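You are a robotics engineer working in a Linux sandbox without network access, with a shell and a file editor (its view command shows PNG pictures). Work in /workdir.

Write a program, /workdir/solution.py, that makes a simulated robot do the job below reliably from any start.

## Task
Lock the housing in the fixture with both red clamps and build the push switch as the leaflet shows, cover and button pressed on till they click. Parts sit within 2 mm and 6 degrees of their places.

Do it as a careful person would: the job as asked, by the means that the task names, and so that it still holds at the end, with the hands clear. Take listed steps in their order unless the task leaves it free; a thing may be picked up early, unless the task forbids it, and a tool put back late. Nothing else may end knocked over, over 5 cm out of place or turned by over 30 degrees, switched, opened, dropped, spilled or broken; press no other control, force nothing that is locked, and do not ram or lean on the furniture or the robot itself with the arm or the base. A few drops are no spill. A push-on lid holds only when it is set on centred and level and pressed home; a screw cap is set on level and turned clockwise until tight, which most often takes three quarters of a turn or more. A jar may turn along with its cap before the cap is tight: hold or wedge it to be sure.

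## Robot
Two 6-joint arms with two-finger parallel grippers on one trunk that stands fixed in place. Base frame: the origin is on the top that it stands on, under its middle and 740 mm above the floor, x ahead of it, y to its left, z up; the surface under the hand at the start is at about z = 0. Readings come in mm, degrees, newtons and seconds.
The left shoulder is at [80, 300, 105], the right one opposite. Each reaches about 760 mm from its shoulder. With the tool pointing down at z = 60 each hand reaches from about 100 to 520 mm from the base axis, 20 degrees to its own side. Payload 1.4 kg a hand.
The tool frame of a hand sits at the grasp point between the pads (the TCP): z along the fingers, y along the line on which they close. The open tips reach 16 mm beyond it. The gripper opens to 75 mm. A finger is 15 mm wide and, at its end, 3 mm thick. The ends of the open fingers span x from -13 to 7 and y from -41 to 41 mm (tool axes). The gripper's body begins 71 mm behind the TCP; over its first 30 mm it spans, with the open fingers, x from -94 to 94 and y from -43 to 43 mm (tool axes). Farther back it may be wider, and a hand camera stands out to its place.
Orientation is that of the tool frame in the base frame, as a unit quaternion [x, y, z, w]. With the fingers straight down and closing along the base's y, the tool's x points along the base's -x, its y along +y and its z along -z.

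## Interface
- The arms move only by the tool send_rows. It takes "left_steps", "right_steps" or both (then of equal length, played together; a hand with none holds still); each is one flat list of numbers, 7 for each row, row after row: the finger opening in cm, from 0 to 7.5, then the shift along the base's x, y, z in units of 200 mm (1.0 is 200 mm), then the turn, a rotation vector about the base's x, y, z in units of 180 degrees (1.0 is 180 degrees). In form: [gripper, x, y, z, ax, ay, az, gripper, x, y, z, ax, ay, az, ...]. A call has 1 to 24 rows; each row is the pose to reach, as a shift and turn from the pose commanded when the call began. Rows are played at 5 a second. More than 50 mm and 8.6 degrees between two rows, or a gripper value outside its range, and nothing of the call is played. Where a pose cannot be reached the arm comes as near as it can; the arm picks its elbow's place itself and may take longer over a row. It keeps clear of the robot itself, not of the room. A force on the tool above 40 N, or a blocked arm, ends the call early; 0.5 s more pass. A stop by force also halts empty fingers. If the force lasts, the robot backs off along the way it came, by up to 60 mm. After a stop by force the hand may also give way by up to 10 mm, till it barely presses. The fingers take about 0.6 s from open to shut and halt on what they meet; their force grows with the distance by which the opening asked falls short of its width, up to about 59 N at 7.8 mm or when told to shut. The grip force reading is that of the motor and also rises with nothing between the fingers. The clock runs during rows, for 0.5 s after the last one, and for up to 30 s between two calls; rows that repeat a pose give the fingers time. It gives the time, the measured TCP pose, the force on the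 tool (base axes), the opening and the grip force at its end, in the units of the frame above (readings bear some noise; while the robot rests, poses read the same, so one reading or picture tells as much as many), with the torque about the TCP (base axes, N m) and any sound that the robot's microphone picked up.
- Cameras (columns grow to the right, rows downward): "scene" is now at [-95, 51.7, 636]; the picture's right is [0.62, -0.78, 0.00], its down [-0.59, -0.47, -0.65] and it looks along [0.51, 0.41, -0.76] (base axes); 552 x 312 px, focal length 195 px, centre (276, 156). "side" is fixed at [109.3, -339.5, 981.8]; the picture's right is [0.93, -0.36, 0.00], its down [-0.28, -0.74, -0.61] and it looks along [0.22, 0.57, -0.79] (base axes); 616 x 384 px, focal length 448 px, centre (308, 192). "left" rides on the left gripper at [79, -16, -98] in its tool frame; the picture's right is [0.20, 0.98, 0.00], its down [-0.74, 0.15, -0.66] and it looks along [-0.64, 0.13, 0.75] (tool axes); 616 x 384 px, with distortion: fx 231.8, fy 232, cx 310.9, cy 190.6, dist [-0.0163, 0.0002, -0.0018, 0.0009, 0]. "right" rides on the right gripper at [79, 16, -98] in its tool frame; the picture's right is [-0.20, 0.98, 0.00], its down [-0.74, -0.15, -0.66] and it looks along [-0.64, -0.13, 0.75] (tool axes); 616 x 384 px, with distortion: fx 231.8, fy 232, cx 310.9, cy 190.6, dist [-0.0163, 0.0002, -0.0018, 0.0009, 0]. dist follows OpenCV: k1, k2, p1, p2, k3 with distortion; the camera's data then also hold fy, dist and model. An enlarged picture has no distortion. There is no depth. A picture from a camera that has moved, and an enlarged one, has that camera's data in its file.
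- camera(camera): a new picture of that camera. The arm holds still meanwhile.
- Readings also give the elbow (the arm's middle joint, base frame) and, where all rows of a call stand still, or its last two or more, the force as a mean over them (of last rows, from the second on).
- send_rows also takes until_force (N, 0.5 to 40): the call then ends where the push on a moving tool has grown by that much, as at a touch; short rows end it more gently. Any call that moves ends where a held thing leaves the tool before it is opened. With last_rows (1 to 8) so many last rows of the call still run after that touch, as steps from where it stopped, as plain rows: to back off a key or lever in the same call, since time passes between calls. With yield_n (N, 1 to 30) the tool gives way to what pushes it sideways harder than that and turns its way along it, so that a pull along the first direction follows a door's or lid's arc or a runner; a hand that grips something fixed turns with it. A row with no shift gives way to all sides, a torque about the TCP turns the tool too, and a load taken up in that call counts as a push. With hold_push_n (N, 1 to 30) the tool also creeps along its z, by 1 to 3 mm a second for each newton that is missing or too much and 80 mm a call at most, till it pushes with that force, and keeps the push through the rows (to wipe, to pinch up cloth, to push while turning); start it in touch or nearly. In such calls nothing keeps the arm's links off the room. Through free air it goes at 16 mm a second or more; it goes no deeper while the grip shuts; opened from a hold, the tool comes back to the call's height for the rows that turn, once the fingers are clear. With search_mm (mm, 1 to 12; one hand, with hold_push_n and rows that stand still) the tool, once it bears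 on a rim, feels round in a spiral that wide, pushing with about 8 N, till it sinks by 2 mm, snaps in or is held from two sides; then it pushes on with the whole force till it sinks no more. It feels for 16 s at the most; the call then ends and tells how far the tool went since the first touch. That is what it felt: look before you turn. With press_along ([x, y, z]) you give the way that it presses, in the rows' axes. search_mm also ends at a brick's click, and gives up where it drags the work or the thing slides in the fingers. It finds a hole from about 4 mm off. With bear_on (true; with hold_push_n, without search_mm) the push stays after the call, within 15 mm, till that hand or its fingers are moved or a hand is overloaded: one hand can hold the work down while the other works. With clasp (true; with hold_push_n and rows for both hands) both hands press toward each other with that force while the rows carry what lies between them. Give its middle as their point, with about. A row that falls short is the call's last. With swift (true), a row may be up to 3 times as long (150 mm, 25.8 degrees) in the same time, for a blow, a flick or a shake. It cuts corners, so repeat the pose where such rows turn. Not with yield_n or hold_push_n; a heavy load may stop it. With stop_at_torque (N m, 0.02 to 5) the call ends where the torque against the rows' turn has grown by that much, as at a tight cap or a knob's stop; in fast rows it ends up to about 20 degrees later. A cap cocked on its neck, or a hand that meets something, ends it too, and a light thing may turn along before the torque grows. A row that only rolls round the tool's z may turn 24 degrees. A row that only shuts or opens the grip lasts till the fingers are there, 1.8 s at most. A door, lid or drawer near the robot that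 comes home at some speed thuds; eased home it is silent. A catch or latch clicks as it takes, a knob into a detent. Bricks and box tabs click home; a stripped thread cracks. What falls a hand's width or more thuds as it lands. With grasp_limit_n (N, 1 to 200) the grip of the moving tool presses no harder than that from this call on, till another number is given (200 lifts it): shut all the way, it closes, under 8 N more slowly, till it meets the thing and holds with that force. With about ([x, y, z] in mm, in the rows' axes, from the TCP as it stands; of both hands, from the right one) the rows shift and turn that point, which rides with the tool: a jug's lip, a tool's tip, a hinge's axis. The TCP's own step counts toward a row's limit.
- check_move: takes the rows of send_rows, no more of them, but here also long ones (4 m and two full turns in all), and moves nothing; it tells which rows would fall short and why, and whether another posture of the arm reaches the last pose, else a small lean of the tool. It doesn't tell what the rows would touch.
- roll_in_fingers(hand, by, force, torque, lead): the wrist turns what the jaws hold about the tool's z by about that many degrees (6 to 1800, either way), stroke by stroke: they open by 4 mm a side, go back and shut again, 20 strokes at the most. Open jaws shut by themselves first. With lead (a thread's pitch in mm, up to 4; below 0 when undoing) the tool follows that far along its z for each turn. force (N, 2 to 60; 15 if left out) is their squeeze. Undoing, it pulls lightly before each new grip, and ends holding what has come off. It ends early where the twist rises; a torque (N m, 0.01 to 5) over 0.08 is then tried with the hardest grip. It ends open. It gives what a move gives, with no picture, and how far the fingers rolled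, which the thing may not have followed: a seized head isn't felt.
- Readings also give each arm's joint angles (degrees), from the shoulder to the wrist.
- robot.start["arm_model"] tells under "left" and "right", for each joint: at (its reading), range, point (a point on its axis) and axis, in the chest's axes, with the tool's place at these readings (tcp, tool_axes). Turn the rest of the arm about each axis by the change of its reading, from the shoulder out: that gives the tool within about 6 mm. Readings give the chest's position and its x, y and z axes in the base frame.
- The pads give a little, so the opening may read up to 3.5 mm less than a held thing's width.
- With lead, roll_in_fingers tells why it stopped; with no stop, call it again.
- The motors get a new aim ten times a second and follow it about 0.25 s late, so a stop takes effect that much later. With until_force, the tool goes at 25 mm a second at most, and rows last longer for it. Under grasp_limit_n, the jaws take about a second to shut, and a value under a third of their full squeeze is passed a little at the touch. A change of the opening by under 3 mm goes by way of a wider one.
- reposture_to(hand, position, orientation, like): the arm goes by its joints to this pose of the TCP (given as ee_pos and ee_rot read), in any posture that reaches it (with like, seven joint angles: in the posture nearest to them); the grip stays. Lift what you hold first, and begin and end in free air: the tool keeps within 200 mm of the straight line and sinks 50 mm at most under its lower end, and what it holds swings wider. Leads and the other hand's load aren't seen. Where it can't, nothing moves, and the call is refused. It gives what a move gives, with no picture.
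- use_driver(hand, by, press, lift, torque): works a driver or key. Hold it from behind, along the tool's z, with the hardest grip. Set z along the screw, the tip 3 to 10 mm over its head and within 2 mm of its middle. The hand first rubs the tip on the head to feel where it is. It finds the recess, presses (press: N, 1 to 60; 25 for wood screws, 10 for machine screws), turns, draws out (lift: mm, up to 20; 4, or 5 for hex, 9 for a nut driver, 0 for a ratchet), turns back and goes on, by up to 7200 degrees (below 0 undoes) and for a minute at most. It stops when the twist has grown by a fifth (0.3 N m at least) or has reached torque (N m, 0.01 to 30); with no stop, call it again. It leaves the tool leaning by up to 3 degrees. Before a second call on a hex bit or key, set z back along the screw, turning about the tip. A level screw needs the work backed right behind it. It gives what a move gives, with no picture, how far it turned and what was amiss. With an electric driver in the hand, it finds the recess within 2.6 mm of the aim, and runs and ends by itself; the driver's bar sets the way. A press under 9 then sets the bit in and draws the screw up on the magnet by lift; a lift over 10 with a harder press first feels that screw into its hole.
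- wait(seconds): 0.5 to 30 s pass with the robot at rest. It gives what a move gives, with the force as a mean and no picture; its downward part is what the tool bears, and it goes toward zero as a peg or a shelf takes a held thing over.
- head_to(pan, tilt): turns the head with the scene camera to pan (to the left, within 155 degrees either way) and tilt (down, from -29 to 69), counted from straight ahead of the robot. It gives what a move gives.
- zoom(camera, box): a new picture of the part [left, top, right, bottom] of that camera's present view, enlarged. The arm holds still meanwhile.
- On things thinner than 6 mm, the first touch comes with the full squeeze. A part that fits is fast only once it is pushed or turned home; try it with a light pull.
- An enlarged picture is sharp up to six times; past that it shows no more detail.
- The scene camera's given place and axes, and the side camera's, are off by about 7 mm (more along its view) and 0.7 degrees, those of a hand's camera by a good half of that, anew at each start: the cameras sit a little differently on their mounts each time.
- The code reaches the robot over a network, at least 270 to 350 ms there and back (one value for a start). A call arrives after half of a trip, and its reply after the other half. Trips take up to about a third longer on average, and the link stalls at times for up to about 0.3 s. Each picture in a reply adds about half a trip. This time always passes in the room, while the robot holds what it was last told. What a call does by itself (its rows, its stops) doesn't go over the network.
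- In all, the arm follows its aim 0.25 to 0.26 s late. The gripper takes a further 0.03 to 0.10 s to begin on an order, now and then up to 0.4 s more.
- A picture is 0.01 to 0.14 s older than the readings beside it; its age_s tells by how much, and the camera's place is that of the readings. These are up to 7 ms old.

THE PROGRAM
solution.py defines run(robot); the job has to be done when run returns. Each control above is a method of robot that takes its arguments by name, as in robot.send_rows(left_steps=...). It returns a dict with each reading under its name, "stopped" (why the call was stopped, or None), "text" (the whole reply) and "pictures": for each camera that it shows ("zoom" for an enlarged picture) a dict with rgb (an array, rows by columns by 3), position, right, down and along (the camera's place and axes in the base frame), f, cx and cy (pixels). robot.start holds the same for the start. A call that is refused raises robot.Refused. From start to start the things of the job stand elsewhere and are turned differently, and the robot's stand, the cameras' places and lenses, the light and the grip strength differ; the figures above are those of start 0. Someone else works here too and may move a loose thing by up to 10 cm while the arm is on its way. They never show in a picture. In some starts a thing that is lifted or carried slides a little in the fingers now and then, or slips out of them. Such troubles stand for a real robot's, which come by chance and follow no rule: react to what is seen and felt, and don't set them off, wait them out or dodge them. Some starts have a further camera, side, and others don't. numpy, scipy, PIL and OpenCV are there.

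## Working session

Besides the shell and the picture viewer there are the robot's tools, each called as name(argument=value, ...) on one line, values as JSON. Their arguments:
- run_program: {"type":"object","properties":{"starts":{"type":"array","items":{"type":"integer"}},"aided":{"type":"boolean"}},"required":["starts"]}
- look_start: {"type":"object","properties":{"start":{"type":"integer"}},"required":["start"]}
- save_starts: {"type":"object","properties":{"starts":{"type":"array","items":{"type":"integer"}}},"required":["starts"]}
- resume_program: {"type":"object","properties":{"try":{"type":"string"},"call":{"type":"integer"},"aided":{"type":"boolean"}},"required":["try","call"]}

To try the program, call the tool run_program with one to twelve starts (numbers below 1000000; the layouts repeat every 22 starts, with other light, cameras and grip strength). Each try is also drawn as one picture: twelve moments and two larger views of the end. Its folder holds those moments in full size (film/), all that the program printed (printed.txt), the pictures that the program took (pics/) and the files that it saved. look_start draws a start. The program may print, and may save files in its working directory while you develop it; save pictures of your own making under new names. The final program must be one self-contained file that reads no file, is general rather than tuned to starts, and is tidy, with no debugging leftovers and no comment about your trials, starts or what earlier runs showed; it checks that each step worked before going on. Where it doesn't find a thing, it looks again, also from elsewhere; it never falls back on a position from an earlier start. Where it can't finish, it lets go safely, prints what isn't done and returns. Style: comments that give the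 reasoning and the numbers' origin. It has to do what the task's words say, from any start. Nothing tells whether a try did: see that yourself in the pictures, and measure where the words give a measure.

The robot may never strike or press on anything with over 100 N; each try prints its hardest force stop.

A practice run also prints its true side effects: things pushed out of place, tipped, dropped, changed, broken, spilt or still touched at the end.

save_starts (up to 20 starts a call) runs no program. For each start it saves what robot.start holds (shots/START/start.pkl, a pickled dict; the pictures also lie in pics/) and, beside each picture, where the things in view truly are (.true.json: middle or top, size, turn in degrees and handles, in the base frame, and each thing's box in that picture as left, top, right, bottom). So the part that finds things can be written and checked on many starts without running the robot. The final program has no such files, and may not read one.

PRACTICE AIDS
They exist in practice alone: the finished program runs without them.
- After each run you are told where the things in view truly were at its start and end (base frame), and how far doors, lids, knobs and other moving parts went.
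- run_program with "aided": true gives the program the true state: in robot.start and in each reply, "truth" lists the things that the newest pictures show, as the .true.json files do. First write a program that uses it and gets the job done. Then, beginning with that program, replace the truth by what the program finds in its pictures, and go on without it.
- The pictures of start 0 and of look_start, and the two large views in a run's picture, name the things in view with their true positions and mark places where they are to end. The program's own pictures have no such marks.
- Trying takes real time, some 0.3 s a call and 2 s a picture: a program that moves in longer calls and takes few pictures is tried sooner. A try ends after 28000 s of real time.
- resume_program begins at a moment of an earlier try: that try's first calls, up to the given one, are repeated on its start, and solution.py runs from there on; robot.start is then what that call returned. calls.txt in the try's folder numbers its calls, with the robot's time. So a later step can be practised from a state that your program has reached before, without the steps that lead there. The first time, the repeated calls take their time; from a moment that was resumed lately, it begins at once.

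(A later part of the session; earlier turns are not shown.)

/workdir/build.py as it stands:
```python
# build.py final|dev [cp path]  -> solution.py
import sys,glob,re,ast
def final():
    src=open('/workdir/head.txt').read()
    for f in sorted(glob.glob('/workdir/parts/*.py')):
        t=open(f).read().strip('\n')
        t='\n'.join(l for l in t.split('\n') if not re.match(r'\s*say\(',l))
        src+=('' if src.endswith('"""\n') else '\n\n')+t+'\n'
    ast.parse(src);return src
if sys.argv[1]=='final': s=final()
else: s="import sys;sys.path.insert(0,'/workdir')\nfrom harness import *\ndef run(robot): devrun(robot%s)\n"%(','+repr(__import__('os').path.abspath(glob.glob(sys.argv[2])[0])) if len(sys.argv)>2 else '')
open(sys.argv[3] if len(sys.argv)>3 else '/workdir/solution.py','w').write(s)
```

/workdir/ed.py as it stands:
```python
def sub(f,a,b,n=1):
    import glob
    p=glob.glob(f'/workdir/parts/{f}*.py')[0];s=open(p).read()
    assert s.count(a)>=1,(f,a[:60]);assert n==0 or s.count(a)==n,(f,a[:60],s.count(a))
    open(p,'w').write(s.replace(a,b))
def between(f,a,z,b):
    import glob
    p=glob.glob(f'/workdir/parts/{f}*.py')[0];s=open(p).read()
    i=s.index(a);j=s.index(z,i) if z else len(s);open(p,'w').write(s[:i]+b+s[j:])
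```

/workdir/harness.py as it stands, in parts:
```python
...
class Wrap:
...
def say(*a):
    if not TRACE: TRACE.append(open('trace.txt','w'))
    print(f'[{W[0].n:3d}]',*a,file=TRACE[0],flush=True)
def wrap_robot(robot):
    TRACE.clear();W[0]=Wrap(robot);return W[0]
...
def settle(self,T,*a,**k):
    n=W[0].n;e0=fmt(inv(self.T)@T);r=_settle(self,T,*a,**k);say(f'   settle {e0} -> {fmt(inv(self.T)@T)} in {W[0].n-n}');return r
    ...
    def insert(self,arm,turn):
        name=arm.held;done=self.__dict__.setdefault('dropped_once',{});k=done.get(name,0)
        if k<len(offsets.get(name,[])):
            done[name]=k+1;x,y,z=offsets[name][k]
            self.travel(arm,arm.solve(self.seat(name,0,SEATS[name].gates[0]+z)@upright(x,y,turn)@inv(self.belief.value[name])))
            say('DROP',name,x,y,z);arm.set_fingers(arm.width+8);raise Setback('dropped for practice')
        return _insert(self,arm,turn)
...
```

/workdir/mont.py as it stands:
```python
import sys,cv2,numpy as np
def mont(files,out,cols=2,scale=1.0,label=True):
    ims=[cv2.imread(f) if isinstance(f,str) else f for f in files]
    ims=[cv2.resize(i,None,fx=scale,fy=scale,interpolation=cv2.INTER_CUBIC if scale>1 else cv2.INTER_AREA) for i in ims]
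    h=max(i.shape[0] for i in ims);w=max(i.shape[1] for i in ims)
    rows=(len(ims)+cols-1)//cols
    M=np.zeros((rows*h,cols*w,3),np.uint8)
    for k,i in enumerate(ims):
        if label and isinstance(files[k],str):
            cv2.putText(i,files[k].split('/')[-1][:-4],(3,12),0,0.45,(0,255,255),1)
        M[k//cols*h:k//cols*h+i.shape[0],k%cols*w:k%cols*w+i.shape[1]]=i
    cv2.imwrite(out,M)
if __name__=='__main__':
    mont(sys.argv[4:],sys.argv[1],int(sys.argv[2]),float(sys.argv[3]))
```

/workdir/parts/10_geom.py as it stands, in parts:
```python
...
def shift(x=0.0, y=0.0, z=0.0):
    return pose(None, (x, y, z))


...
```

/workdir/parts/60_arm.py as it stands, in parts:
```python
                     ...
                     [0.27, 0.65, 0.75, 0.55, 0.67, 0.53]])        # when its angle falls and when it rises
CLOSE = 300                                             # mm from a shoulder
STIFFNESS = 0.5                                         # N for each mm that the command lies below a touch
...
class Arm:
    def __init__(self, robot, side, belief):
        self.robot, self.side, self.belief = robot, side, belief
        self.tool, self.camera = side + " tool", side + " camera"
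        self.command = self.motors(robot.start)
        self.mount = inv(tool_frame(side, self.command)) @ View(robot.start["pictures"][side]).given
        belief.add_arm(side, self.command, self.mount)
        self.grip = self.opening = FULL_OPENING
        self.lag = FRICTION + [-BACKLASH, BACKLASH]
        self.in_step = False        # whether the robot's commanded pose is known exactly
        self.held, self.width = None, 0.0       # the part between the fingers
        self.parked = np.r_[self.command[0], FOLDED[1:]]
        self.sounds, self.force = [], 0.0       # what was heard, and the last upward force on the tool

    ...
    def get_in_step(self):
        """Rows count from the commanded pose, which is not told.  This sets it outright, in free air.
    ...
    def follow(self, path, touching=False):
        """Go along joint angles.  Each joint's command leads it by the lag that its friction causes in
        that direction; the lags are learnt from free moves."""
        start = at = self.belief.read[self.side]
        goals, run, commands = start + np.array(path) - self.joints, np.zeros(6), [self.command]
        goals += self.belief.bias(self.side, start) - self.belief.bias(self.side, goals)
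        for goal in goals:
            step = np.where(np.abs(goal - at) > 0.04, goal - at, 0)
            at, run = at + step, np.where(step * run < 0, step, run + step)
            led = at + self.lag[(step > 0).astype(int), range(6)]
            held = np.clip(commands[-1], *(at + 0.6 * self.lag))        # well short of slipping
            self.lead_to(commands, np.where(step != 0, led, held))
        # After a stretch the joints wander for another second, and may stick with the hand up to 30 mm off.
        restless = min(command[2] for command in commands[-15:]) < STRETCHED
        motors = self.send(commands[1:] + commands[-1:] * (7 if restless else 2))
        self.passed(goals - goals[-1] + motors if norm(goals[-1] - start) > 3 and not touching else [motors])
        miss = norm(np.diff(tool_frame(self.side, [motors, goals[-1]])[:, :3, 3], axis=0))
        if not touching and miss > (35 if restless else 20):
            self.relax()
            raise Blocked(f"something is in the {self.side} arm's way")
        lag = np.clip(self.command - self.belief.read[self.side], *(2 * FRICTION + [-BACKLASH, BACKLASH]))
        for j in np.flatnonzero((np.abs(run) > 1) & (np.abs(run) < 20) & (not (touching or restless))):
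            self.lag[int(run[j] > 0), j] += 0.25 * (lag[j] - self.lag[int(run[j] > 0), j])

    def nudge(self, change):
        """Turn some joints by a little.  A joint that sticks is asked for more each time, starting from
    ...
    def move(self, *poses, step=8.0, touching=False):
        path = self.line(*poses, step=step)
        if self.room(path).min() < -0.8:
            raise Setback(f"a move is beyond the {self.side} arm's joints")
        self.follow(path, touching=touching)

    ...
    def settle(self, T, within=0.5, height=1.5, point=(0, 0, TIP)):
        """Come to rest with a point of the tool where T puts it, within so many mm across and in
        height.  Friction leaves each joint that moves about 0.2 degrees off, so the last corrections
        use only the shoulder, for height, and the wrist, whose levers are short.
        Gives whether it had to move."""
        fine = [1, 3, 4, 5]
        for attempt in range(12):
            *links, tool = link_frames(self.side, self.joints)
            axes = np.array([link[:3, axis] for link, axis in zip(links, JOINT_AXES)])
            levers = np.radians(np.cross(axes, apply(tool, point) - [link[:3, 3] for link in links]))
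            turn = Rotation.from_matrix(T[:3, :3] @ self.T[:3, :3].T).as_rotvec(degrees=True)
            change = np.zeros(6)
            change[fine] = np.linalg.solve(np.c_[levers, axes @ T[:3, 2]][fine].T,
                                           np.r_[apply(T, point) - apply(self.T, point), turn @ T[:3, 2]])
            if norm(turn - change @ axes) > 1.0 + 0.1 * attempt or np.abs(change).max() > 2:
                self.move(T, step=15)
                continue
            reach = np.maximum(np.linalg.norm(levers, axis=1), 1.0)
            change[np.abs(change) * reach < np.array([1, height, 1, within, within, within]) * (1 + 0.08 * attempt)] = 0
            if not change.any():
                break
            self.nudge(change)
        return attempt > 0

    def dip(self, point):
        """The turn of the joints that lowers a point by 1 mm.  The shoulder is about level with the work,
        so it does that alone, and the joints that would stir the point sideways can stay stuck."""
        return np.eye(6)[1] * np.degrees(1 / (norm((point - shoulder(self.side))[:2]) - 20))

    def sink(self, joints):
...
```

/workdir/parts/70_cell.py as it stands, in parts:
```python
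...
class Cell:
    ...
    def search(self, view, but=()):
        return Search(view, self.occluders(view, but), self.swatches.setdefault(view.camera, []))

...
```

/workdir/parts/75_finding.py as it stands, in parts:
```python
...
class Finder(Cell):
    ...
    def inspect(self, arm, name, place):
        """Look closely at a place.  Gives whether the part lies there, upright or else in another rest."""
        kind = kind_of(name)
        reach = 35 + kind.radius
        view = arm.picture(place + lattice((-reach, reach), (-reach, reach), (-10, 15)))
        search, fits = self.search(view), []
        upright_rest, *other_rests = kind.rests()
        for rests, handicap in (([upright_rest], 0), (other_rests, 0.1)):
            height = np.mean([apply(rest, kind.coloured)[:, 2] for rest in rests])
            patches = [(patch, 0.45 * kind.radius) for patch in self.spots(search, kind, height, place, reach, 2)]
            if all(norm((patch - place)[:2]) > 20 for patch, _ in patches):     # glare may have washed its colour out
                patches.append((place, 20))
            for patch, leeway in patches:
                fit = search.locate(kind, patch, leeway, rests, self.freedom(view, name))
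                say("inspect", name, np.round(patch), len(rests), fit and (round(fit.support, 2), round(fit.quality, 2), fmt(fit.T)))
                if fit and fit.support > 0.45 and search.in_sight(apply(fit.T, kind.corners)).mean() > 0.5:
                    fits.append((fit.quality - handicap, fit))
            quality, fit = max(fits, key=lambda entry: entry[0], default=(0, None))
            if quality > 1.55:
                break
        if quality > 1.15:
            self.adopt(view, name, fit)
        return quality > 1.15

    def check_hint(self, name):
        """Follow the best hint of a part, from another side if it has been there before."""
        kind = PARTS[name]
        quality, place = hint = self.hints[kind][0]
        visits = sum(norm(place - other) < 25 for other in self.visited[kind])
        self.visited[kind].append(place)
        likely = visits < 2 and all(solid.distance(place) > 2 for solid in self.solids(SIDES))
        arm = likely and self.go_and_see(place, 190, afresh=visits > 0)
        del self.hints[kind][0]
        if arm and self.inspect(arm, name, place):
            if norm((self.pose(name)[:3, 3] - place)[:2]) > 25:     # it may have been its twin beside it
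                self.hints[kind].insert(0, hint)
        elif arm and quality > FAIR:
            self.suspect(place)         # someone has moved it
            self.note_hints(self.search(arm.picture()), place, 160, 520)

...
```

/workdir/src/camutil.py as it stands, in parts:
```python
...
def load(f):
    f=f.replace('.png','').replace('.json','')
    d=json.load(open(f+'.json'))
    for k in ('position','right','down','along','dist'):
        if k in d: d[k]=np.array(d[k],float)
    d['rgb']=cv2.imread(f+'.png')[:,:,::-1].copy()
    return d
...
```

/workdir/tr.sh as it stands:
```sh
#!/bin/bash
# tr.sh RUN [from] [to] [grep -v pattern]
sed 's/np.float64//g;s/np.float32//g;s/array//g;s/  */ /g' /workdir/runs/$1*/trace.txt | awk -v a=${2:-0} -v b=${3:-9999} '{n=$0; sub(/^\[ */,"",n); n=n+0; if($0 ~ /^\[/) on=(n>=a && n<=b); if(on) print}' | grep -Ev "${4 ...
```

```bash
cd /workdir && W=200 ./tr.sh 067_start184 0 104 " send | follow |route" | head -120
```

```text
[ 17] plates 0.78 (-0.7 -5.6 -10.2 | -0.3 0.2 0.1)
[ 17] plates fixture 0.6601536388503753
[ 17] plates leaflet 0.844114668737589
[ 17] hints housing [((0.89), ([475., 74.]))]
[ 17] hints contact unit [((0.95), ([ 75., 214.])), ((0.9), ([-55., 346.]))]
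[ 17] hints orange terminal [((1.62), ([401., 568.]))]
[ 17] hints green terminal [((1.59), ([147., 52.]))]
[ 17] hints second cord grip [((1.55), ([ 354., -227.])), ((1.5), ([ 430., -163.]))]
[ 17] hints lamp [((1.5), ([325., 356.]))]
[ 17] hints cover [((1.8), ([-14., 151.])), ((1.31), ([477., 73.]))]
[ 17] hints button [((1.74), ([218., -97.])), ((0.9), ([ 361., -230.]))]
[ 29] hints housing [((0.89), ([475., 74.]))]
[ 29] hints contact unit [((0.95), ([ 75., 214.])), ((0.9), ([-55., 346.]))]
[ 29] hints orange terminal [((1.62), ([401., 568.]))]
[ 29] hints green terminal [((1.59), ([147., 52.]))]
[ 29] hints second cord grip [((1.55), ([ 354., -227.])), ((1.5), ([ 429., -163.]))]
[ 29] hints lamp [((1.5), ([325., 356.]))]
[ 29] hints cover [((1.8), ([-14., 151.])), ((1.31), ([477., 73.]))]
[ 29] hints button [((1.74), ([218., -97.])), ((0.9), ([ 361., -230.]))]
[ 29] RSS 395
[ 29] FIND housing
[ 33] fit fixture sup 0.71 mer 0.70 L2675 f275 off (6.1 5.4 2.4 | 0.1 -1.9 1.2) sig 28.3 5.1 0.2s
[ 33] fit left clamp sup 0.65 mer 0.65 L427 f275 off (-0.1 0.0 -0.5 | 0.1 0.1 -0.2) sig 0.9 3.0 0.1s
[ 33] fit right clamp sup 0.00 mer 0.00 L0 f275 off (0.0 0.0 0.0 | 0.0 0.0 0.0) sig 0.9 3.0 0.0s
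[ 35] fit fixture sup 0.69 mer 0.69 L3003 f308 off (2.1 -3.2 -0.2 | -0.6 -0.8 -0.2) sig 6.0 1.3 0.2s
[ 35] fit left clamp sup 0.63 mer 0.63 L19 f308 off (0.1 -0.0 -0.2 | 0.0 0.0 -0.0) sig 0.8 0.6 0.0s
[ 35] fit right clamp sup 0.51 mer 0.51 L479 f308 off (0.0 0.1 -0.7 | 0.1 -0.1 0.9) sig 0.9 3.0 0.5s
[ 37] fit fixture sup 0.62 mer 0.62 L1914 f253 off (-1.5 -0.5 -0.2 | 0.6 -0.1 0.1) sig 4.8 1.1 0.2s
[ 37] fit left clamp sup 0.00 mer 0.00 L0 f253 off (0.0 0.0 0.0 | 0.0 0.0 0.0) sig 1.0 0.6 0.0s
[ 37] fit right clamp sup 0.51 mer 0.51 L258 f253 off (0.1 0.0 -0.0 | -0.0 0.0 -0.2) sig 0.9 0.6 0.7s
[ 39] inspect cover [ -3. 148. 10.] 1 ((0.88), (1.78), '(-16.3 157.0 -0.7 | 0.5 -0.0 -36.2)')
[ 39] inspect cover [ 51. 247. 10.] 1 ((0.43), (0.95), '(75.7 223.8 -0.4 | -0.0 0.4 1.1)')
[ 40] TEXT send_rows None left hand out of reach, approached as far as the arm can: row 2 (row 2: the arm would meet the robot's body; short by 14.0 mm and 4.0 degrees)
[ 40] SETBACK the left arm reports: out of reach 
[ 40] FIND housing
[ 42] TEXT send_rows None left hand out of reach, approached as far as the arm can: row 1 (row 1: the arm would meet the robot's body; short by 21.0 mm and 6.0 degrees)
[ 42] SETBACK the left arm reports: out of reach 
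[ 42] FIND contact unit
[ 46] inspect orange terminal [396. 566. 12.] 1 ((0.84), (1.76), '(407.6 568.9 2.0 | 0.7 -0.5 -86.9)')
[ 46] inspect orange terminal [417. 575. 12.] 1 ((0.84), (1.76), '(407.6 568.9 2.1 | 0.7 -0.5 -86.9)')
[ 49] inspect green terminal [133. 56. 12.] 1 ((0.66), (1.42), '(142.6 56.4 -2.0 | 0.4 -0.5 20.4)')
[ 49] inspect green terminal [151. 50. 12.] 1 ((0.66), (1.42), '(142.6 56.4 -2.0 | 0.4 -0.5 20.4)')
[ 49] inspect green terminal [133. 59. 13.] 6 ((0.5), (1.28), '(127.3 51.5 1.8 | -17.0 87.1 15.3)')
[ 49] inspect green terminal [151. 50. 13.] 6 ((0.5), (1.28), '(127.3 51.5 1.8 | -17.0 87.1 15.3)')
[ 51] inspect first cord grip [ 348. -233. 12.] 1 ((0.58), (1.3), '(348.6 -225.8 3.4 | -0.3 0.3 83.6)')
[ 51] inspect first cord grip [ 349. -223. 24.] 1 ((0.58), (1.3), '(348.6 -225.8 3.4 | -0.3 0.3 83.6)')
[ 51] inspect first cord grip [ 346. -246. 9.] 3 ((0.33), (0.99), '(348.2 -229.8 28.1 | 120.1 -133.6 0.1)')
[ 51] inspect first cord grip [ 347. -232. 24.] 3 ((0.46), (1.19), '(348.7 -225.2 27.9 | 134.0 119.9 -0.4)')
[ 53] inspect second cord grip [ 423. -176. 12.] 1 ((0.38), (0.89), '(422.6 -168.6 -0.7 | 0.0 -0.1 122.7)')
[ 53] inspect second cord grip [ 423. -165. 24.] 1 ((0.64), (1.28), '(422.5 -164.6 0.2 | -0.0 0.2 121.6)')
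[ 53] inspect second cord grip [ 423. -179. 9.] 3 ((0.47), (1.1), '(416.6 -159.9 8.4 | 46.2 80.9 -46.6)')
[ 53] inspect second cord grip [ 423. -165. 24.] 3 ((0.5), (1.2), '(428.4 -175.1 12.7 | -92.8 52.3 92.9)')
[ 56] inspect lamp [322. 355. 24.] 1 ((0.61), (1.45), '(326.8 358.5 -1.5 | -0.3 0.0 -2.9)')
[ 56] inspect lamp [329. 360. 7.] 2 ((0.57), (1.38), '(327.3 358.8 27.4 | -58.6 167.8 0.9)')
[ 56] inspect lamp [319. 353. 32.] 2 None
[ 61] fit fixture sup 0.70 mer 0.68 L2174 f232 off (5.2 1.5 5.4 | -3.2 0.7 -3.1) sig 43.6 5.3 0.3s
[ 61] fit left clamp sup 0.53 mer 0.53 L255 f232 off (-0.1 0.2 -0.4 | 0.0 0.0 0.1) sig 1.4 0.6 0.6s
[ 61] fit right clamp sup 0.65 mer 0.65 L171 f232 off (-0.3 0.3 -0.3 | -0.0 -0.1 -0.1) sig 1.3 0.6 0.1s
[ 61] fit leaflet sup 0.86 mer 0.84 L688 f232 off (-2.6 1.4 1.8 | 0.0 0.3 0.3) sig 3.2 1.6 0.1s
[ 63] fit fixture sup 0.76 mer 0.74 L3957 f310 off (-1.3 -5.0 -2.1 | 0.2 -0.2 0.2) sig 7.0 1.2 0.3s
[ 63] fit left clamp sup 0.63 mer 0.63 L533 f310 off (-0.0 -0.1 -0.1 | 0.1 0.0 0.2) sig 0.7 0.6 0.0s
[ 63] fit right clamp sup 0.65 mer 0.64 L979 f310 off (0.2 0.0 -0.5 | 0.0 -0.2 -0.1) sig 0.7 0.5 0.0s
[ 65] fit fixture sup 0.67 mer 0.66 L3166 f346 off (3.5 3.2 0.3 | 0.7 -0.3 0.0) sig 5.5 1.3 0.2s
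[ 65] fit left clamp sup 0.63 mer 0.63 L405 f346 off (-0.1 -0.3 -0.3 | 0.1 0.1 0.1) sig 0.8 0.5 0.1s
[ 65] fit right clamp sup 0.50 mer 0.50 L535 f346 off (-0.3 0.2 -0.6 | -0.1 0.2 0.0) sig 0.8 0.3 0.0s
[ 67] fit fixture sup 0.66 mer 0.65 L2613 f344 off (1.1 -0.8 -0.3 | -0.8 0.1 -0.3) sig 4.5 1.0 0.2s
[ 67] fit left clamp sup 0.69 mer 0.69 L425 f344 off (-0.0 -0.1 -0.5 | 0.1 0.0 0.0) sig 0.7 0.4 0.0s
[ 67] fit right clamp sup 0.63 mer 0.62 L962 f344 off (-0.3 -0.1 -0.5 | -0.0 0.3 -0.1) sig 0.7 0.3 0.0s
[ 70] inspect contact unit [ 33. 232. 9.] 1 ((0.1), (0.57), '(32.0 232.0 2.5 | -0.0 0.5 1.3)')
[ 70] inspect contact unit [ 30. 219. 25.] 1 ((0.11), (0.57), '(34.4 219.1 0.2 | -0.0 -0.2 91.3)')
[ 70] inspect contact unit [ 75. 214. 9.] 1 ((0.1), (0.57), '(66.4 217.0 0.6 | 0.6 -0.1 179.8)')
[ 70] inspect contact unit [ 75. 214. 9.] 6 ((0.23), (0.75), '(79.0 212.7 13.4 | 2.1 -89.1 -0.1)')
[ 73] inspect contact unit [-55. 346. 9.] 1 None
[ 73] inspect contact unit [-55. 346. 9.] 6 None
[ 76] inspect button [ 353. -211. 8.] 1 None
[ 76] inspect button [ 361. -230. 7.] 1 None
[ 76] inspect button [ 353. -211. 10.] 2 None
[ 76] inspect button [ 361. -230. 7.] 2 None
[ 79] inspect housing [504. 63. 7.] 1 ((0.21), (0.71), '(483.4 71.5 0.6 | 0.9 -0.2 -3.9)')
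[ 79] inspect housing [475. 74. 7.] 1 ((0.15), (0.68), '(472.4 75.2 1.8 | -0.4 -0.5 175.4)')
[ 79] inspect housing [477. 58. 41.] 5 ((0.42), (1.24), '(460.8 74.8 23.7 | 179.5 -6.8 2.4)')
[ 79] inspect housing [369. 126. 41.] 5 ((0.53), (1.37), '(381.4 119.7 21.9 | -119.3 127.8 3.2)')
[ 79] explore [160. 500. 0.] 0.9523399107313761
[ 81] hints contact unit [((1.34), ([114., 376.])), ((0.88), ([168., 487.]))]
[ 81] hints button [((0.96), ([108., 368.]))]
[ 82] inspect contact unit [111. 376. 9.] 1 ((0.67), (1.37), '(114.4 376.2 -0.8 | -0.6 -0.8 134.8)')
[ 82] inspect contact unit [ 93. 352. 9.] 1 ((0.17), (0.58), '(93.5 358.4 -0.1 | -0.1 0.1 43.7)')
[ 82] inspect contact unit [120. 380. 25.] 1 ((0.67), (1.37), '(114.4 376.1 -0.8 | -0.6 -0.8 134.8)')
[ 82] inspect contact unit [103. 358. 25.] 1 ((0.22), (0.71), '(105.2 367.1 -3.9 | 0.2 0.2 -38.9)')
[ 82] inspect contact unit [114. 379. 17.] 6 ((0.41), (1.05), '(106.3 385.5 12.9 | 99.0 -41.7 104.1)')
[ 82] inspect contact unit [ 96. 352. 17.] 6 ((0.21), (0.66), '(91.2 339.4 38.3 | -125.2 -128.5 5.2)')
[ 82] FOUND contact unit (112.6 375.2 -0.0 | -0.0 -0.0 134.8)
[ 82] FIND button
[ 82] explore [-20. 260. 0.] 0.6357400916725007
[ 86] hints button []
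[ 86] explore [280. 420. 0.] 0.597360245886349
[ 90] hints button []
[102] hints button [((1.74), ([218., -96.])), ((0.88), ([ 32., 211.]))]
```

```bash
cd /workdir && P=runs/066_start184/pics; python3 mont.py v/a.png 3 0.7 $P/{206,214,216,231,245,264,278,291,305}_zoom.png
```

```text
(no output)
```

View /workdir/v/a.png

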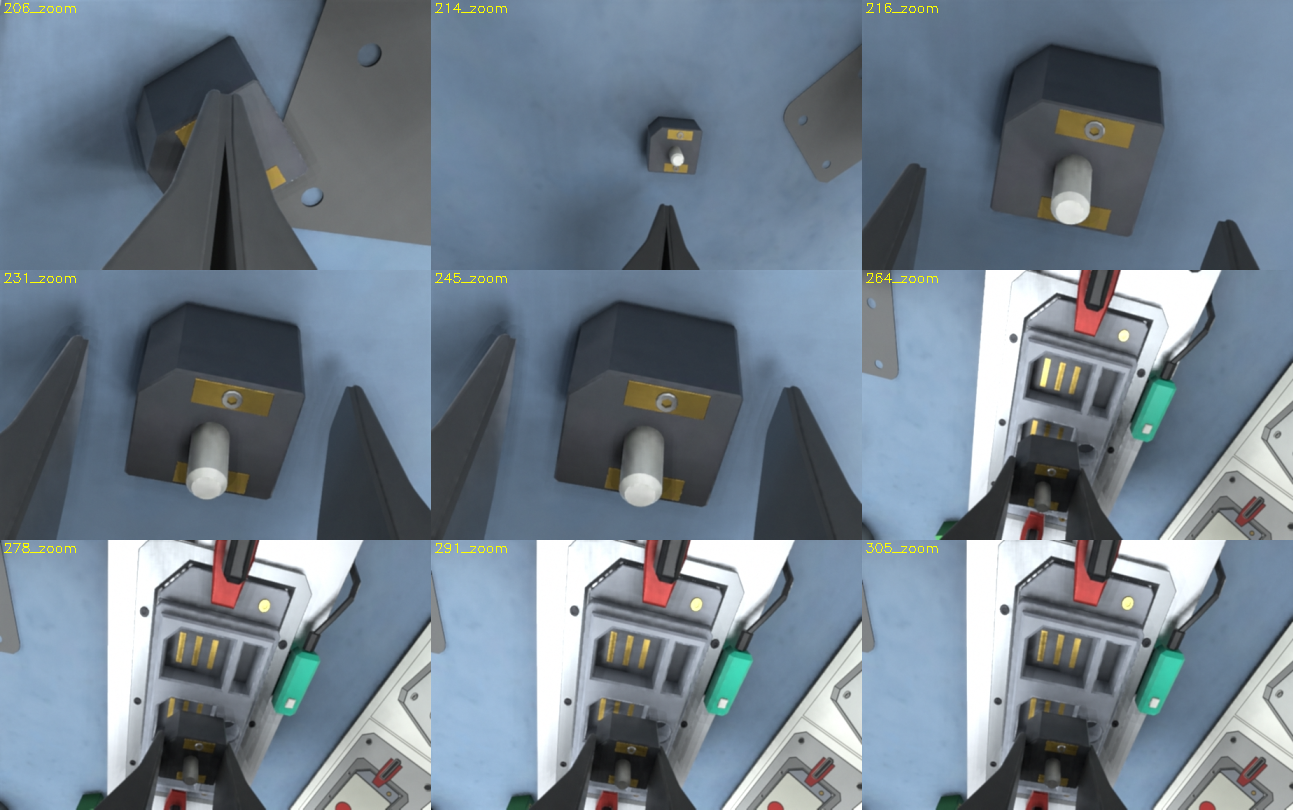

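```bash
cd /workdir; cat runs/0[3-6]*/trace.txt | grep TEXT | sed 's/^\[ *[0-9]*\] *//;s/[0-9.]\+/N/g;s/left\|right/S/g' | cut -c1-210 | sort | uniq -c | sort -rn | head -30; python3 - <<'E'
import re,numpy as np,glob
E=[]
for f in glob.glob('runs/0[56]*/trace.txt'):
    for l in open(f):
        m=re.search(r'send (\d+) cmd \[(.*?)\] err \[(.*?)\]',l)
        if m and int(m[1])>12: E.append(np.r_[np.fromstring(m[2],sep=' ')[2],np.fromstring(m[3],sep=' ')])
E=np.array(E);E=E[E[:,0]>-45][:,1:];print(len(E));print(np.round(np.percentile(E,[0,1,5,50,95,99,100],axis=0),1))
import collections
C=collections.Counter()
for f in glob.glob('runs/06[145]*/trace.txt'):
    for l in open(f):
        m=re.search(r'settle .* in (\d+)$',l)
        if m: C[int(m[1])]+=1
print(sorted(C.items()))
E
W=200 ./tr.sh 067_start184 248 259 "hints|inspect| fit "
```

```text
    151 TEXT send_rows None stops so far: N, the hardest at N N
    148 TEXT send_rows None heard: click
    136 TEXT send_rows None heard: snap
     29 TEXT send_rows None S hand out of reach, approached as far as the arm can: row N (row N: the arm would meet the robot's body; short by N mm and N degrees)
     21 TEXT send_rows None S hand out of reach, approached as far as the arm can: row N (row N: joint N at its end (N is at the shoulder); short by N mm and N degrees)
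     18 TEXT send_rows None the S forearm leant on something, up to N N
     16 TEXT reposture_to None the S forearm leant on something, up to N N
      9 TEXT send_rows stopped in row N (S hand): the held thing S the tool; the commanded pose is now the measured one stopped in row N (S hand): the held thing S the tool; the commanded pose is now the measured one
      8 TEXT send_rows stopped in row N (S hand): the force on the tool passed its limit at N N (the readings are from after the stop); the commanded pose is now the measured one stopped in row N (S hand): the force on
      2 TEXT send_rows stopped in row N (S hand): the force on the tool passed its limit at N N (the readings are from after the stop); the commanded pose is now the measured one stops so far: N, the hardest at N N | s
      2 TEXT send_rows stopped in row N (S hand): the arm was blocked; the commanded pose is now the measured one the S forearm leant on something, up to N N | stopped in row N (S hand): the arm was blocked; the comman
      2 TEXT reposture_to None stops so far: N, the hardest at N N
      1 TEXT send_rows stopped in row N (S hand): the held thing S the tool; the commanded pose is now the measured one heard: thud | stopped in row N (S hand): the held thing S the tool; the commanded pose is now the 
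      1 TEXT send_rows None the S forearm leant on something, up to N N | hardest press of base, trunk or arm so far: N N
      1 TEXT send_rows None heard: thud
      1 TEXT send_rows None heard: pop | stops so far: N, the hardest at N N
      1 TEXT send_rows None hardest press of base, trunk or arm so far: N N
      1 TEXT reposture_to None the S forearm leant on something, up to N N | hardest press of base, trunk or arm so far: N N
48
[[-0.7 -1.4 -1.4 -1.1 -1.  -3.3]
 [-0.6 -1.4 -1.3 -1.1 -1.  -2.3]
 [-0.5 -1.2 -1.1 -1.  -0.7 -1. ]
 [-0.  -0.2 -0.4 -0.2 -0.  -0.2]
 [ 0.7  1.3  1.1  1.4  0.7  0.9]
 [ 0.9  1.9  1.4  3.5  1.   2.6]
 [ 0.9  1.9  1.5  5.1  1.1  4.1]]
[(0, 384), (1, 352), (2, 177), (3, 98), (4, 47), (5, 26), (6, 22), (7, 9), (8, 5), (9, 2), (11, 1), (12, 1)]
[248] clamp right clamp 90.00464175486572
[248] ADVANCE contact unit clock 537.5
[248] choice contact unit 15.2 ('left', '(2.8 -4.9 46.3 | -76.4 -132.3 -20.5)', '(0.0 0.0 0.0 | 0.0 0.0 0.0)', (20.0))
[248] stroke contact unit -5.087810791285169 ('left', '(108.7 353.3 39.6 | 96.8 -114.9 5.7)', ([ 55., -1., 48., -18., 3., 26.]), ([ 18.2, 103.4, 0. ]), ([-13.1, 25.7, 26.3]))
[248] route left [ 55. -33. 48. -18. 3. 26.] 2 0.4s
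[248] follow [-50.7 -3.3 17.4 -14.9 -0.9 -39.7] -> [ 54.8 -44. 22. -22. 0. 26.3] [ 54.8 -33.3 48.3 -17.6 3.1 26.3]
[250] send 30 cmd [ 55.7 -33.1 49.3 -17.5 2.2 27.3] err [-0.1 0.2 -0.8 -0.6 -0.6 -0.2] mm [4.6 3.8 2.5] F [0.4 1.3 1.7]
[251] follow [ 54.8 -32.5 48.3 -17.9 3. 26.4] -> [ 54.5 -15.7 47.9 -17.6 3.3 26.3]
[253] send 5 cmd [ 54.7 -15.7 47.5 -17.3 2.4 26.1] err [-0. -0.3 0.9 -0.2 -0.6 0.8] mm [-0. -4.2 -2.1] F [-1.7 -3. -1.7]
[254] follow [ 54.1 -15.6 48.1 -17.4 3.2 26.2] -> [ 54.7 -15.8 48. -17.5 3.3 26.3]
[255] send 3 cmd [ 55.8 -17.1 47.6 -17.3 2.4 27.6] err [-0.4 0.4 0.8 -0.3 -0.7 -0.6] mm [-0.4 -4.4 -2.9] F [ 0.8 0. -2.8]
[255] follow [ 54.4 -16.4 48.2 -17.4 3.2 26.4] -> [ 62.8 19.5 27.2 -15.1 7.4 19.3] [ 63.2 20.6 25.5 -14.6 7.6 18.9] [ 63.6 21.8 23.8 -14.2 7.8 18.5]
[257] send 21 cmd [ 64.7 21.7 23.6 -13.6 6.9 18.3] err [-0.3 -1.3 0.7 5.1 -0.8 0.5] mm [ -4.7 -17.9 17.4] F [-1.4 -5.7 4.5]
[257] raked (19.5 5.8 -3.4 | -2.0 6.4 1.1) 4.5 (109.7 353.6 39.7 | 96.7 -114.9 5.6) (109.7 353.6 39.7 | 96.7 -114.9 5.6)
[257] follow [63.5 20.7 23.9 -8.6 7.5 18.4] -> [63.5 3.9 27.4 -8.6 7.5 18.4]
[258] send 4 cmd [64.4 2.5 28.5 -9.4 6.4 18.5] err [-0.2 0.5 -0.7 -0.7 -0.3 0.4] mm [ 4.1 4.4 -1.4] F [2.2 1.8 0.6]
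[258] ADVANCE contact unit clock 558.8
[258] FIND contact unit
[258] route left [ 76. 4. 21. -15. 1. 22.] 1 0.0s
[258] follow [ 63.5 3.4 27.5 -10. 7.5 18.4] -> [ 76.4 4.4 20.7 -15.1 1.5 21.9]
[259] send 6 cmd [ 77.4 4.2 20.3 -16.1 -0.5 23.1] err [-0.2 -0.6 0.8 0.4 0.5 -0.7] mm [-2.4 -5.2 0. ] F [ 0. -4.8 -1.4]
```

```bash
cd /workdir && python3 - <<'E'
from ed import *
sub('60','''            self.nudge(change)
        return attempt > 0
''','''            self.nudge(change)
        else:
            # The commanded pose or the lags may not be what they are taken for, so both are set afresh.
            self.command, self.lag, self.in_step = self.belief.read[self.side], USUAL_LAG.copy(), False
            self.get_in_step()
            self.move(T, step=15)
        return attempt > 0
''')
sub('60','self.lag = FRICTION + [-BACKLASH, BACKLASH]','self.lag = USUAL_LAG.copy()')
sub('60','*(2 * FRICTION + [-BACKLASH, BACKLASH]))','*(USUAL_LAG + FRICTION))')
sub('60','CLOSE = 300  ','USUAL_LAG = FRICTION + [-BACKLASH, BACKLASH]\nCLOSE = 300  ')
sub('75','''        """Look closely at a place.  Gives whether the part lies there, upright or else in another rest."""''',
'''        """Look closely at a place.  Gives whether the part lies there, upright or else in another rest.  Its
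        other faces are plain and easily mistaken, so they need a better fit, above all if it was never touched."""''')
sub('75','(other_rests, 0.1)):','(other_rests, 0.1 if name in self.lost else 0.35)):')
sub('75','''        """Follow the best hint of a part, from another side if it has been there before."""''',
'''        """Follow the best hint of a part, from another side if it has been there before.  Setting out and
        arriving each count as a visit, so a place gets two looks, or four tries if the way there fails."""''')
sub('75','likely = visits < 2 and','likely = visits < 4 and')
sub('75','''        del self.hints[kind][0]
''','''        self.visited[kind].append(place)
        del self.hints[kind][0]
''')
E
cat > solution.py <<'E'
import sys;sys.path.insert(0,'/workdir')
from harness import *
def run(robot):
    J=Job(wrap_robot(robot));a=J.arms['left'];a.get_in_step();T=shift(-60,0,90)@a.T;a.move(T);a.settle(T)
    for off in ([0,0,0,0.015,0,0],[0.03,0.02,0,0,0,0]):
        robot.send_rows(left_steps=[7.5,*off]);say('INJECT',off)
        for k in range(3): a.settle(shift(5*k,0,10*k)@T,within=0.6)
E
```

```text
(no output)
```

resume_program(try="066_start187", call=0)

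```text
refused: call: 1 to 388 in that try
```

```bash
cd /workdir && cat runs/068*/trace.txt
```

```text
cat: 'runs/068*/trace.txt': No such file or directory
```

```bash
cd /workdir && head -12 runs/066_start187/calls.txt; ls shots | head -3; cat > solution.py <<'E'
import sys;sys.path.insert(0,'/workdir')
from harness import *
def run(robot):
    robot.start['pictures']=pickle.load(open('/workdir/shots/1000/start.pkl','rb'))['pictures']
    Arm.guard=lambda s,j,o: np.full(len(j),99.)
    J=Job(wrap_robot(robot));a=J.arms['left'];a.get_in_step();T=shift(-60,0,90)@a.T;a.move(T);a.settle(T)
    for off in ([0,0,0,0.015,0,0],[0.03,0.02,0,0,0,0],[0,0,0,0,0.008,0]):
        robot.send_rows(left_steps=[7.5,*off]);say('INJECT',off)
        for k in range(3): a.settle(shift(5*k,0,10*k)@T,within=0.6)
E
```

```text
1 1.7 s send_rows
2 2.7 s reposture_to
3 6.0 s send_rows
4 7.8 s send_rows
5 8.8 s reposture_to
6 11.4 s send_rows
7 13.1 s head_to
8 13.4 s camera
9 13.8 s zoom
10 14.3 s zoom
11 14.7 s zoom
12 15.2 s zoom
0
1
10
```

resume_program(try="066_start187", call=1)

```text
start 187: the program crashed; ended at 3 s after 1 calls; force stops 0; side effects: none; picture: runs/068_start187/film.png
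truly, at the start (base frame, mm): long switch housing middle [567.0, 532.0, 11.0], turned -137.0 degrees; orange mains terminal middle [670.0, 538.0, 13.0], turned -19.0 degrees; green load terminal middle [281.0, 218.0, 13.0], turned -111.0 degrees; contact unit middle [569.0, 361.0, 20.0], turned 8.0 degrees; cord grip middle [275.0, 340.0, 12.0], turned -107.0 degrees; cord grip middle [210.0, 87.0, 12.0], turned 98.0 degrees; pilot lamp middle [338.0, 385.0, 16.0], turned -138.0 degrees; switch cover middle [139.0, 25.0, 10.0], turned 88.0 degrees; button cap middle [234.0, -116.0, 8.0], turned -90.0 degrees; leaflet middle [519.0, -23.0, 133.0], turned -150.0 degrees; right swing clamp middle [324.0, 152.0, 83.0], turned to 0.0 degrees (shut 90.0, open 0.0); left swing clamp middle [442.0, 270.0, 83.0], turned to 0.0 degrees (shut 90.0, open 0.0)
truly, at the end (base frame, mm): long switch housing middle [567.0, 532.0, 11.0], turned -137.0 degrees; orange mains terminal middle [670.0, 538.0, 13.0], turned -19.0 degrees; green load terminal middle [281.0, 218.0, 13.0], turned -111.0 degrees; contact unit middle [569.0, 361.0, 20.0], turned 8.0 degrees; cord grip middle [275.0, 340.0, 12.0], turned -107.0 degrees; cord grip middle [210.0, 87.0, 12.0], turned 98.0 degrees; pilot lamp middle [338.0, 385.0, 16.0], turned -138.0 degrees; switch cover middle [139.0, 25.0, 10.0], turned 88.0 degrees; button cap middle [234.0, -116.0, 8.0], turned -90.0 degrees; leaflet middle [519.0, -23.0, 133.0], turned -150.0 degrees; right swing clamp middle [324.0, 152.0, 83.0], turned to 0.0 degrees (shut 90.0, open 0.0); left swing clamp middle [442.0, 270.0, 83.0], turned to 0.0 degrees (shut 90.0, open 0.0)
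truly, parts that move: right swing clamp turns from 90 (shut) to 0 (open) degrees: 0 at the start, 0 to 0 on the way, 0 at the end; left swing clamp turns from 90 (shut) to 0 (open) degrees: 0 at the start, 0 to 0 on the way, 0 at the end
Traceback (most recent call last):
  File "solution.py", line 6, in run
    J=Job(wrap_robot(robot));a=J.arms['left'];a.get_in_step();T=shift(-60,0,90)@a.T;a.move(T);a.settle(T)
                                                                                    ~~~~~~^^^
  File "/workdir/parts/60_arm.py", line 181, in move
    raise Setback(f"a move is beyond the {self.side} arm's joints")
lib.Setback: a move is beyond the left arm's joints
```

```bash
cd /workdir && cat runs/068*/trace.txt
```

```text
cat: 'runs/068*/trace.txt': No such file or directory
```

```bash
cd /workdir && sed -i "s/T=shift(-60,0,90)@a.T;a.move(T);/a.follow([np.array([0,-20,10,-20,0,0.])]);T=a.T;/" solution.py
```

```text
(no output)
```

resume_program(try="066_start187", call=1)

```text
start 187: the program ran to its end; ended at 87 s after 59 calls; force stops 0; side effects: none; picture: runs/069_start187/film.png
truly, at the start (base frame, mm): long switch housing middle [567.0, 532.0, 11.0], turned -137.0 degrees; orange mains terminal middle [670.0, 538.0, 13.0], turned -19.0 degrees; green load terminal middle [281.0, 218.0, 13.0], turned -111.0 degrees; contact unit middle [569.0, 361.0, 20.0], turned 8.0 degrees; cord grip middle [275.0, 340.0, 12.0], turned -107.0 degrees; cord grip middle [210.0, 87.0, 12.0], turned 98.0 degrees; pilot lamp middle [338.0, 385.0, 16.0], turned -138.0 degrees; switch cover middle [139.0, 25.0, 10.0], turned 88.0 degrees; button cap middle [234.0, -116.0, 8.0], turned -90.0 degrees; leaflet middle [519.0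, -23.0, 133.0], turned -150.0 degrees; right swing clamp middle [324.0, 152.0, 83.0], turned to 0.0 degrees (shut 90.0, open 0.0); left swing clamp middle [442.0, 270.0, 83.0], turned to 0.0 degrees (shut 90.0, open 0.0)
truly, at the end (base frame, mm): long switch housing middle [567.0, 532.0, 11.0], turned -137.0 degrees; orange mains terminal middle [670.0, 538.0, 13.0], turned -19.0 degrees; green load terminal middle [281.0, 218.0, 13.0], turned -111.0 degrees; contact unit middle [569.0, 361.0, 20.0], turned 8.0 degrees; cord grip middle [275.0, 340.0, 12.0], turned -107.0 degrees; cord grip middle [210.0, 87.0, 12.0], turned 98.0 degrees; pilot lamp middle [338.0, 385.0, 16.0], turned -138.0 degrees; switch cover middle [139.0, 25.0, 10.0], turned 88.0 degrees; button cap middle [234.0, -116.0, 8.0], turned -90.0 degrees; left swing clamp middle [442.0, 270.0, 83.0], turned to 0.0 degrees (shut 90.0, open 0.0); right swing clamp middle [324.0, 152.0, 83.0], turned to 0.0 degrees (shut 90.0, open 0.0); leaflet middle [519.0, -23.0, 133.0], turned -150.0 degrees
truly, parts that move: right swing clamp turns from 90 (shut) to 0 (open) degrees: 0 at the start, 0 to 0 on the way, 0 at the end; left swing clamp turns from 90 (shut) to 0 (open) degrees: 0 at the start, 0 to 0 on the way, 0 at the end
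```

```bash
cd /workdir && cat runs/069*/trace.txt; python3 build.py final; python3 -c "import solution"; awk 'length>130' solution.py
```

```text
[  2]    settle (0.0 0.0 0.0 | 0.0 0.0 0.0) -> (0.0 0.0 0.0 | 0.0 0.0 0.0) in 0
[  2] INJECT [0, 0, 0, 0.015, 0, 0]
[  2]    settle (0.0 0.0 0.0 | 0.0 0.0 0.0) -> (0.0 0.0 0.0 | 0.0 0.0 0.0) in 0
[ 16]    settle (-9.4 -0.0 -6.1 | 0.0 0.0 0.0) -> (-0.3 0.0 -0.2 | 0.2 0.0 0.1) in 14
[ 18]    settle (-9.6 0.0 -6.3 | 0.2 0.0 0.1) -> (-0.4 0.7 -1.7 | -0.1 -0.1 0.1) in 2
[ 18] INJECT [0.03, 0.02, 0, 0, 0, 0]
[ 25]    settle (18.3 0.7 10.6 | -0.1 -0.1 0.1) -> (-0.5 -0.2 -0.1 | -1.0 -0.5 0.1) in 7
[ 34]    settle (-9.8 -0.3 -6.3 | -1.0 -0.5 0.1) -> (-0.7 0.8 0.0 | -1.2 -1.0 0.1) in 9
[ 38]    settle (-9.9 0.6 -6.2 | -1.2 -1.0 0.1) -> (0.2 -0.0 0.8 | -0.9 0.1 0.1) in 4
[ 38] INJECT [0, 0, 0, 0, 0.008, 0]
[ 52]    settle (18.9 0.2 12.9 | -0.9 0.1 0.1) -> (-0.8 0.1 1.9 | -0.1 0.4 -0.2) in 14
[ 55]    settle (-10.2 0.1 -4.2 | -0.1 0.4 -0.2) -> (0.1 -0.4 -0.4 | 0.2 -0.2 0.1) in 3
[ 56]    settle (-9.3 -0.4 -6.6 | 0.2 -0.2 0.1) -> (0.5 0.1 -0.9 | -0.0 0.1 0.1) in 1
```

```bash
cd /workdir && cp solution.py safe_070.py && md5sum solution.py
```

```text
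60331aec19c582edec5ffefeb9f69bd3  solution.py
```

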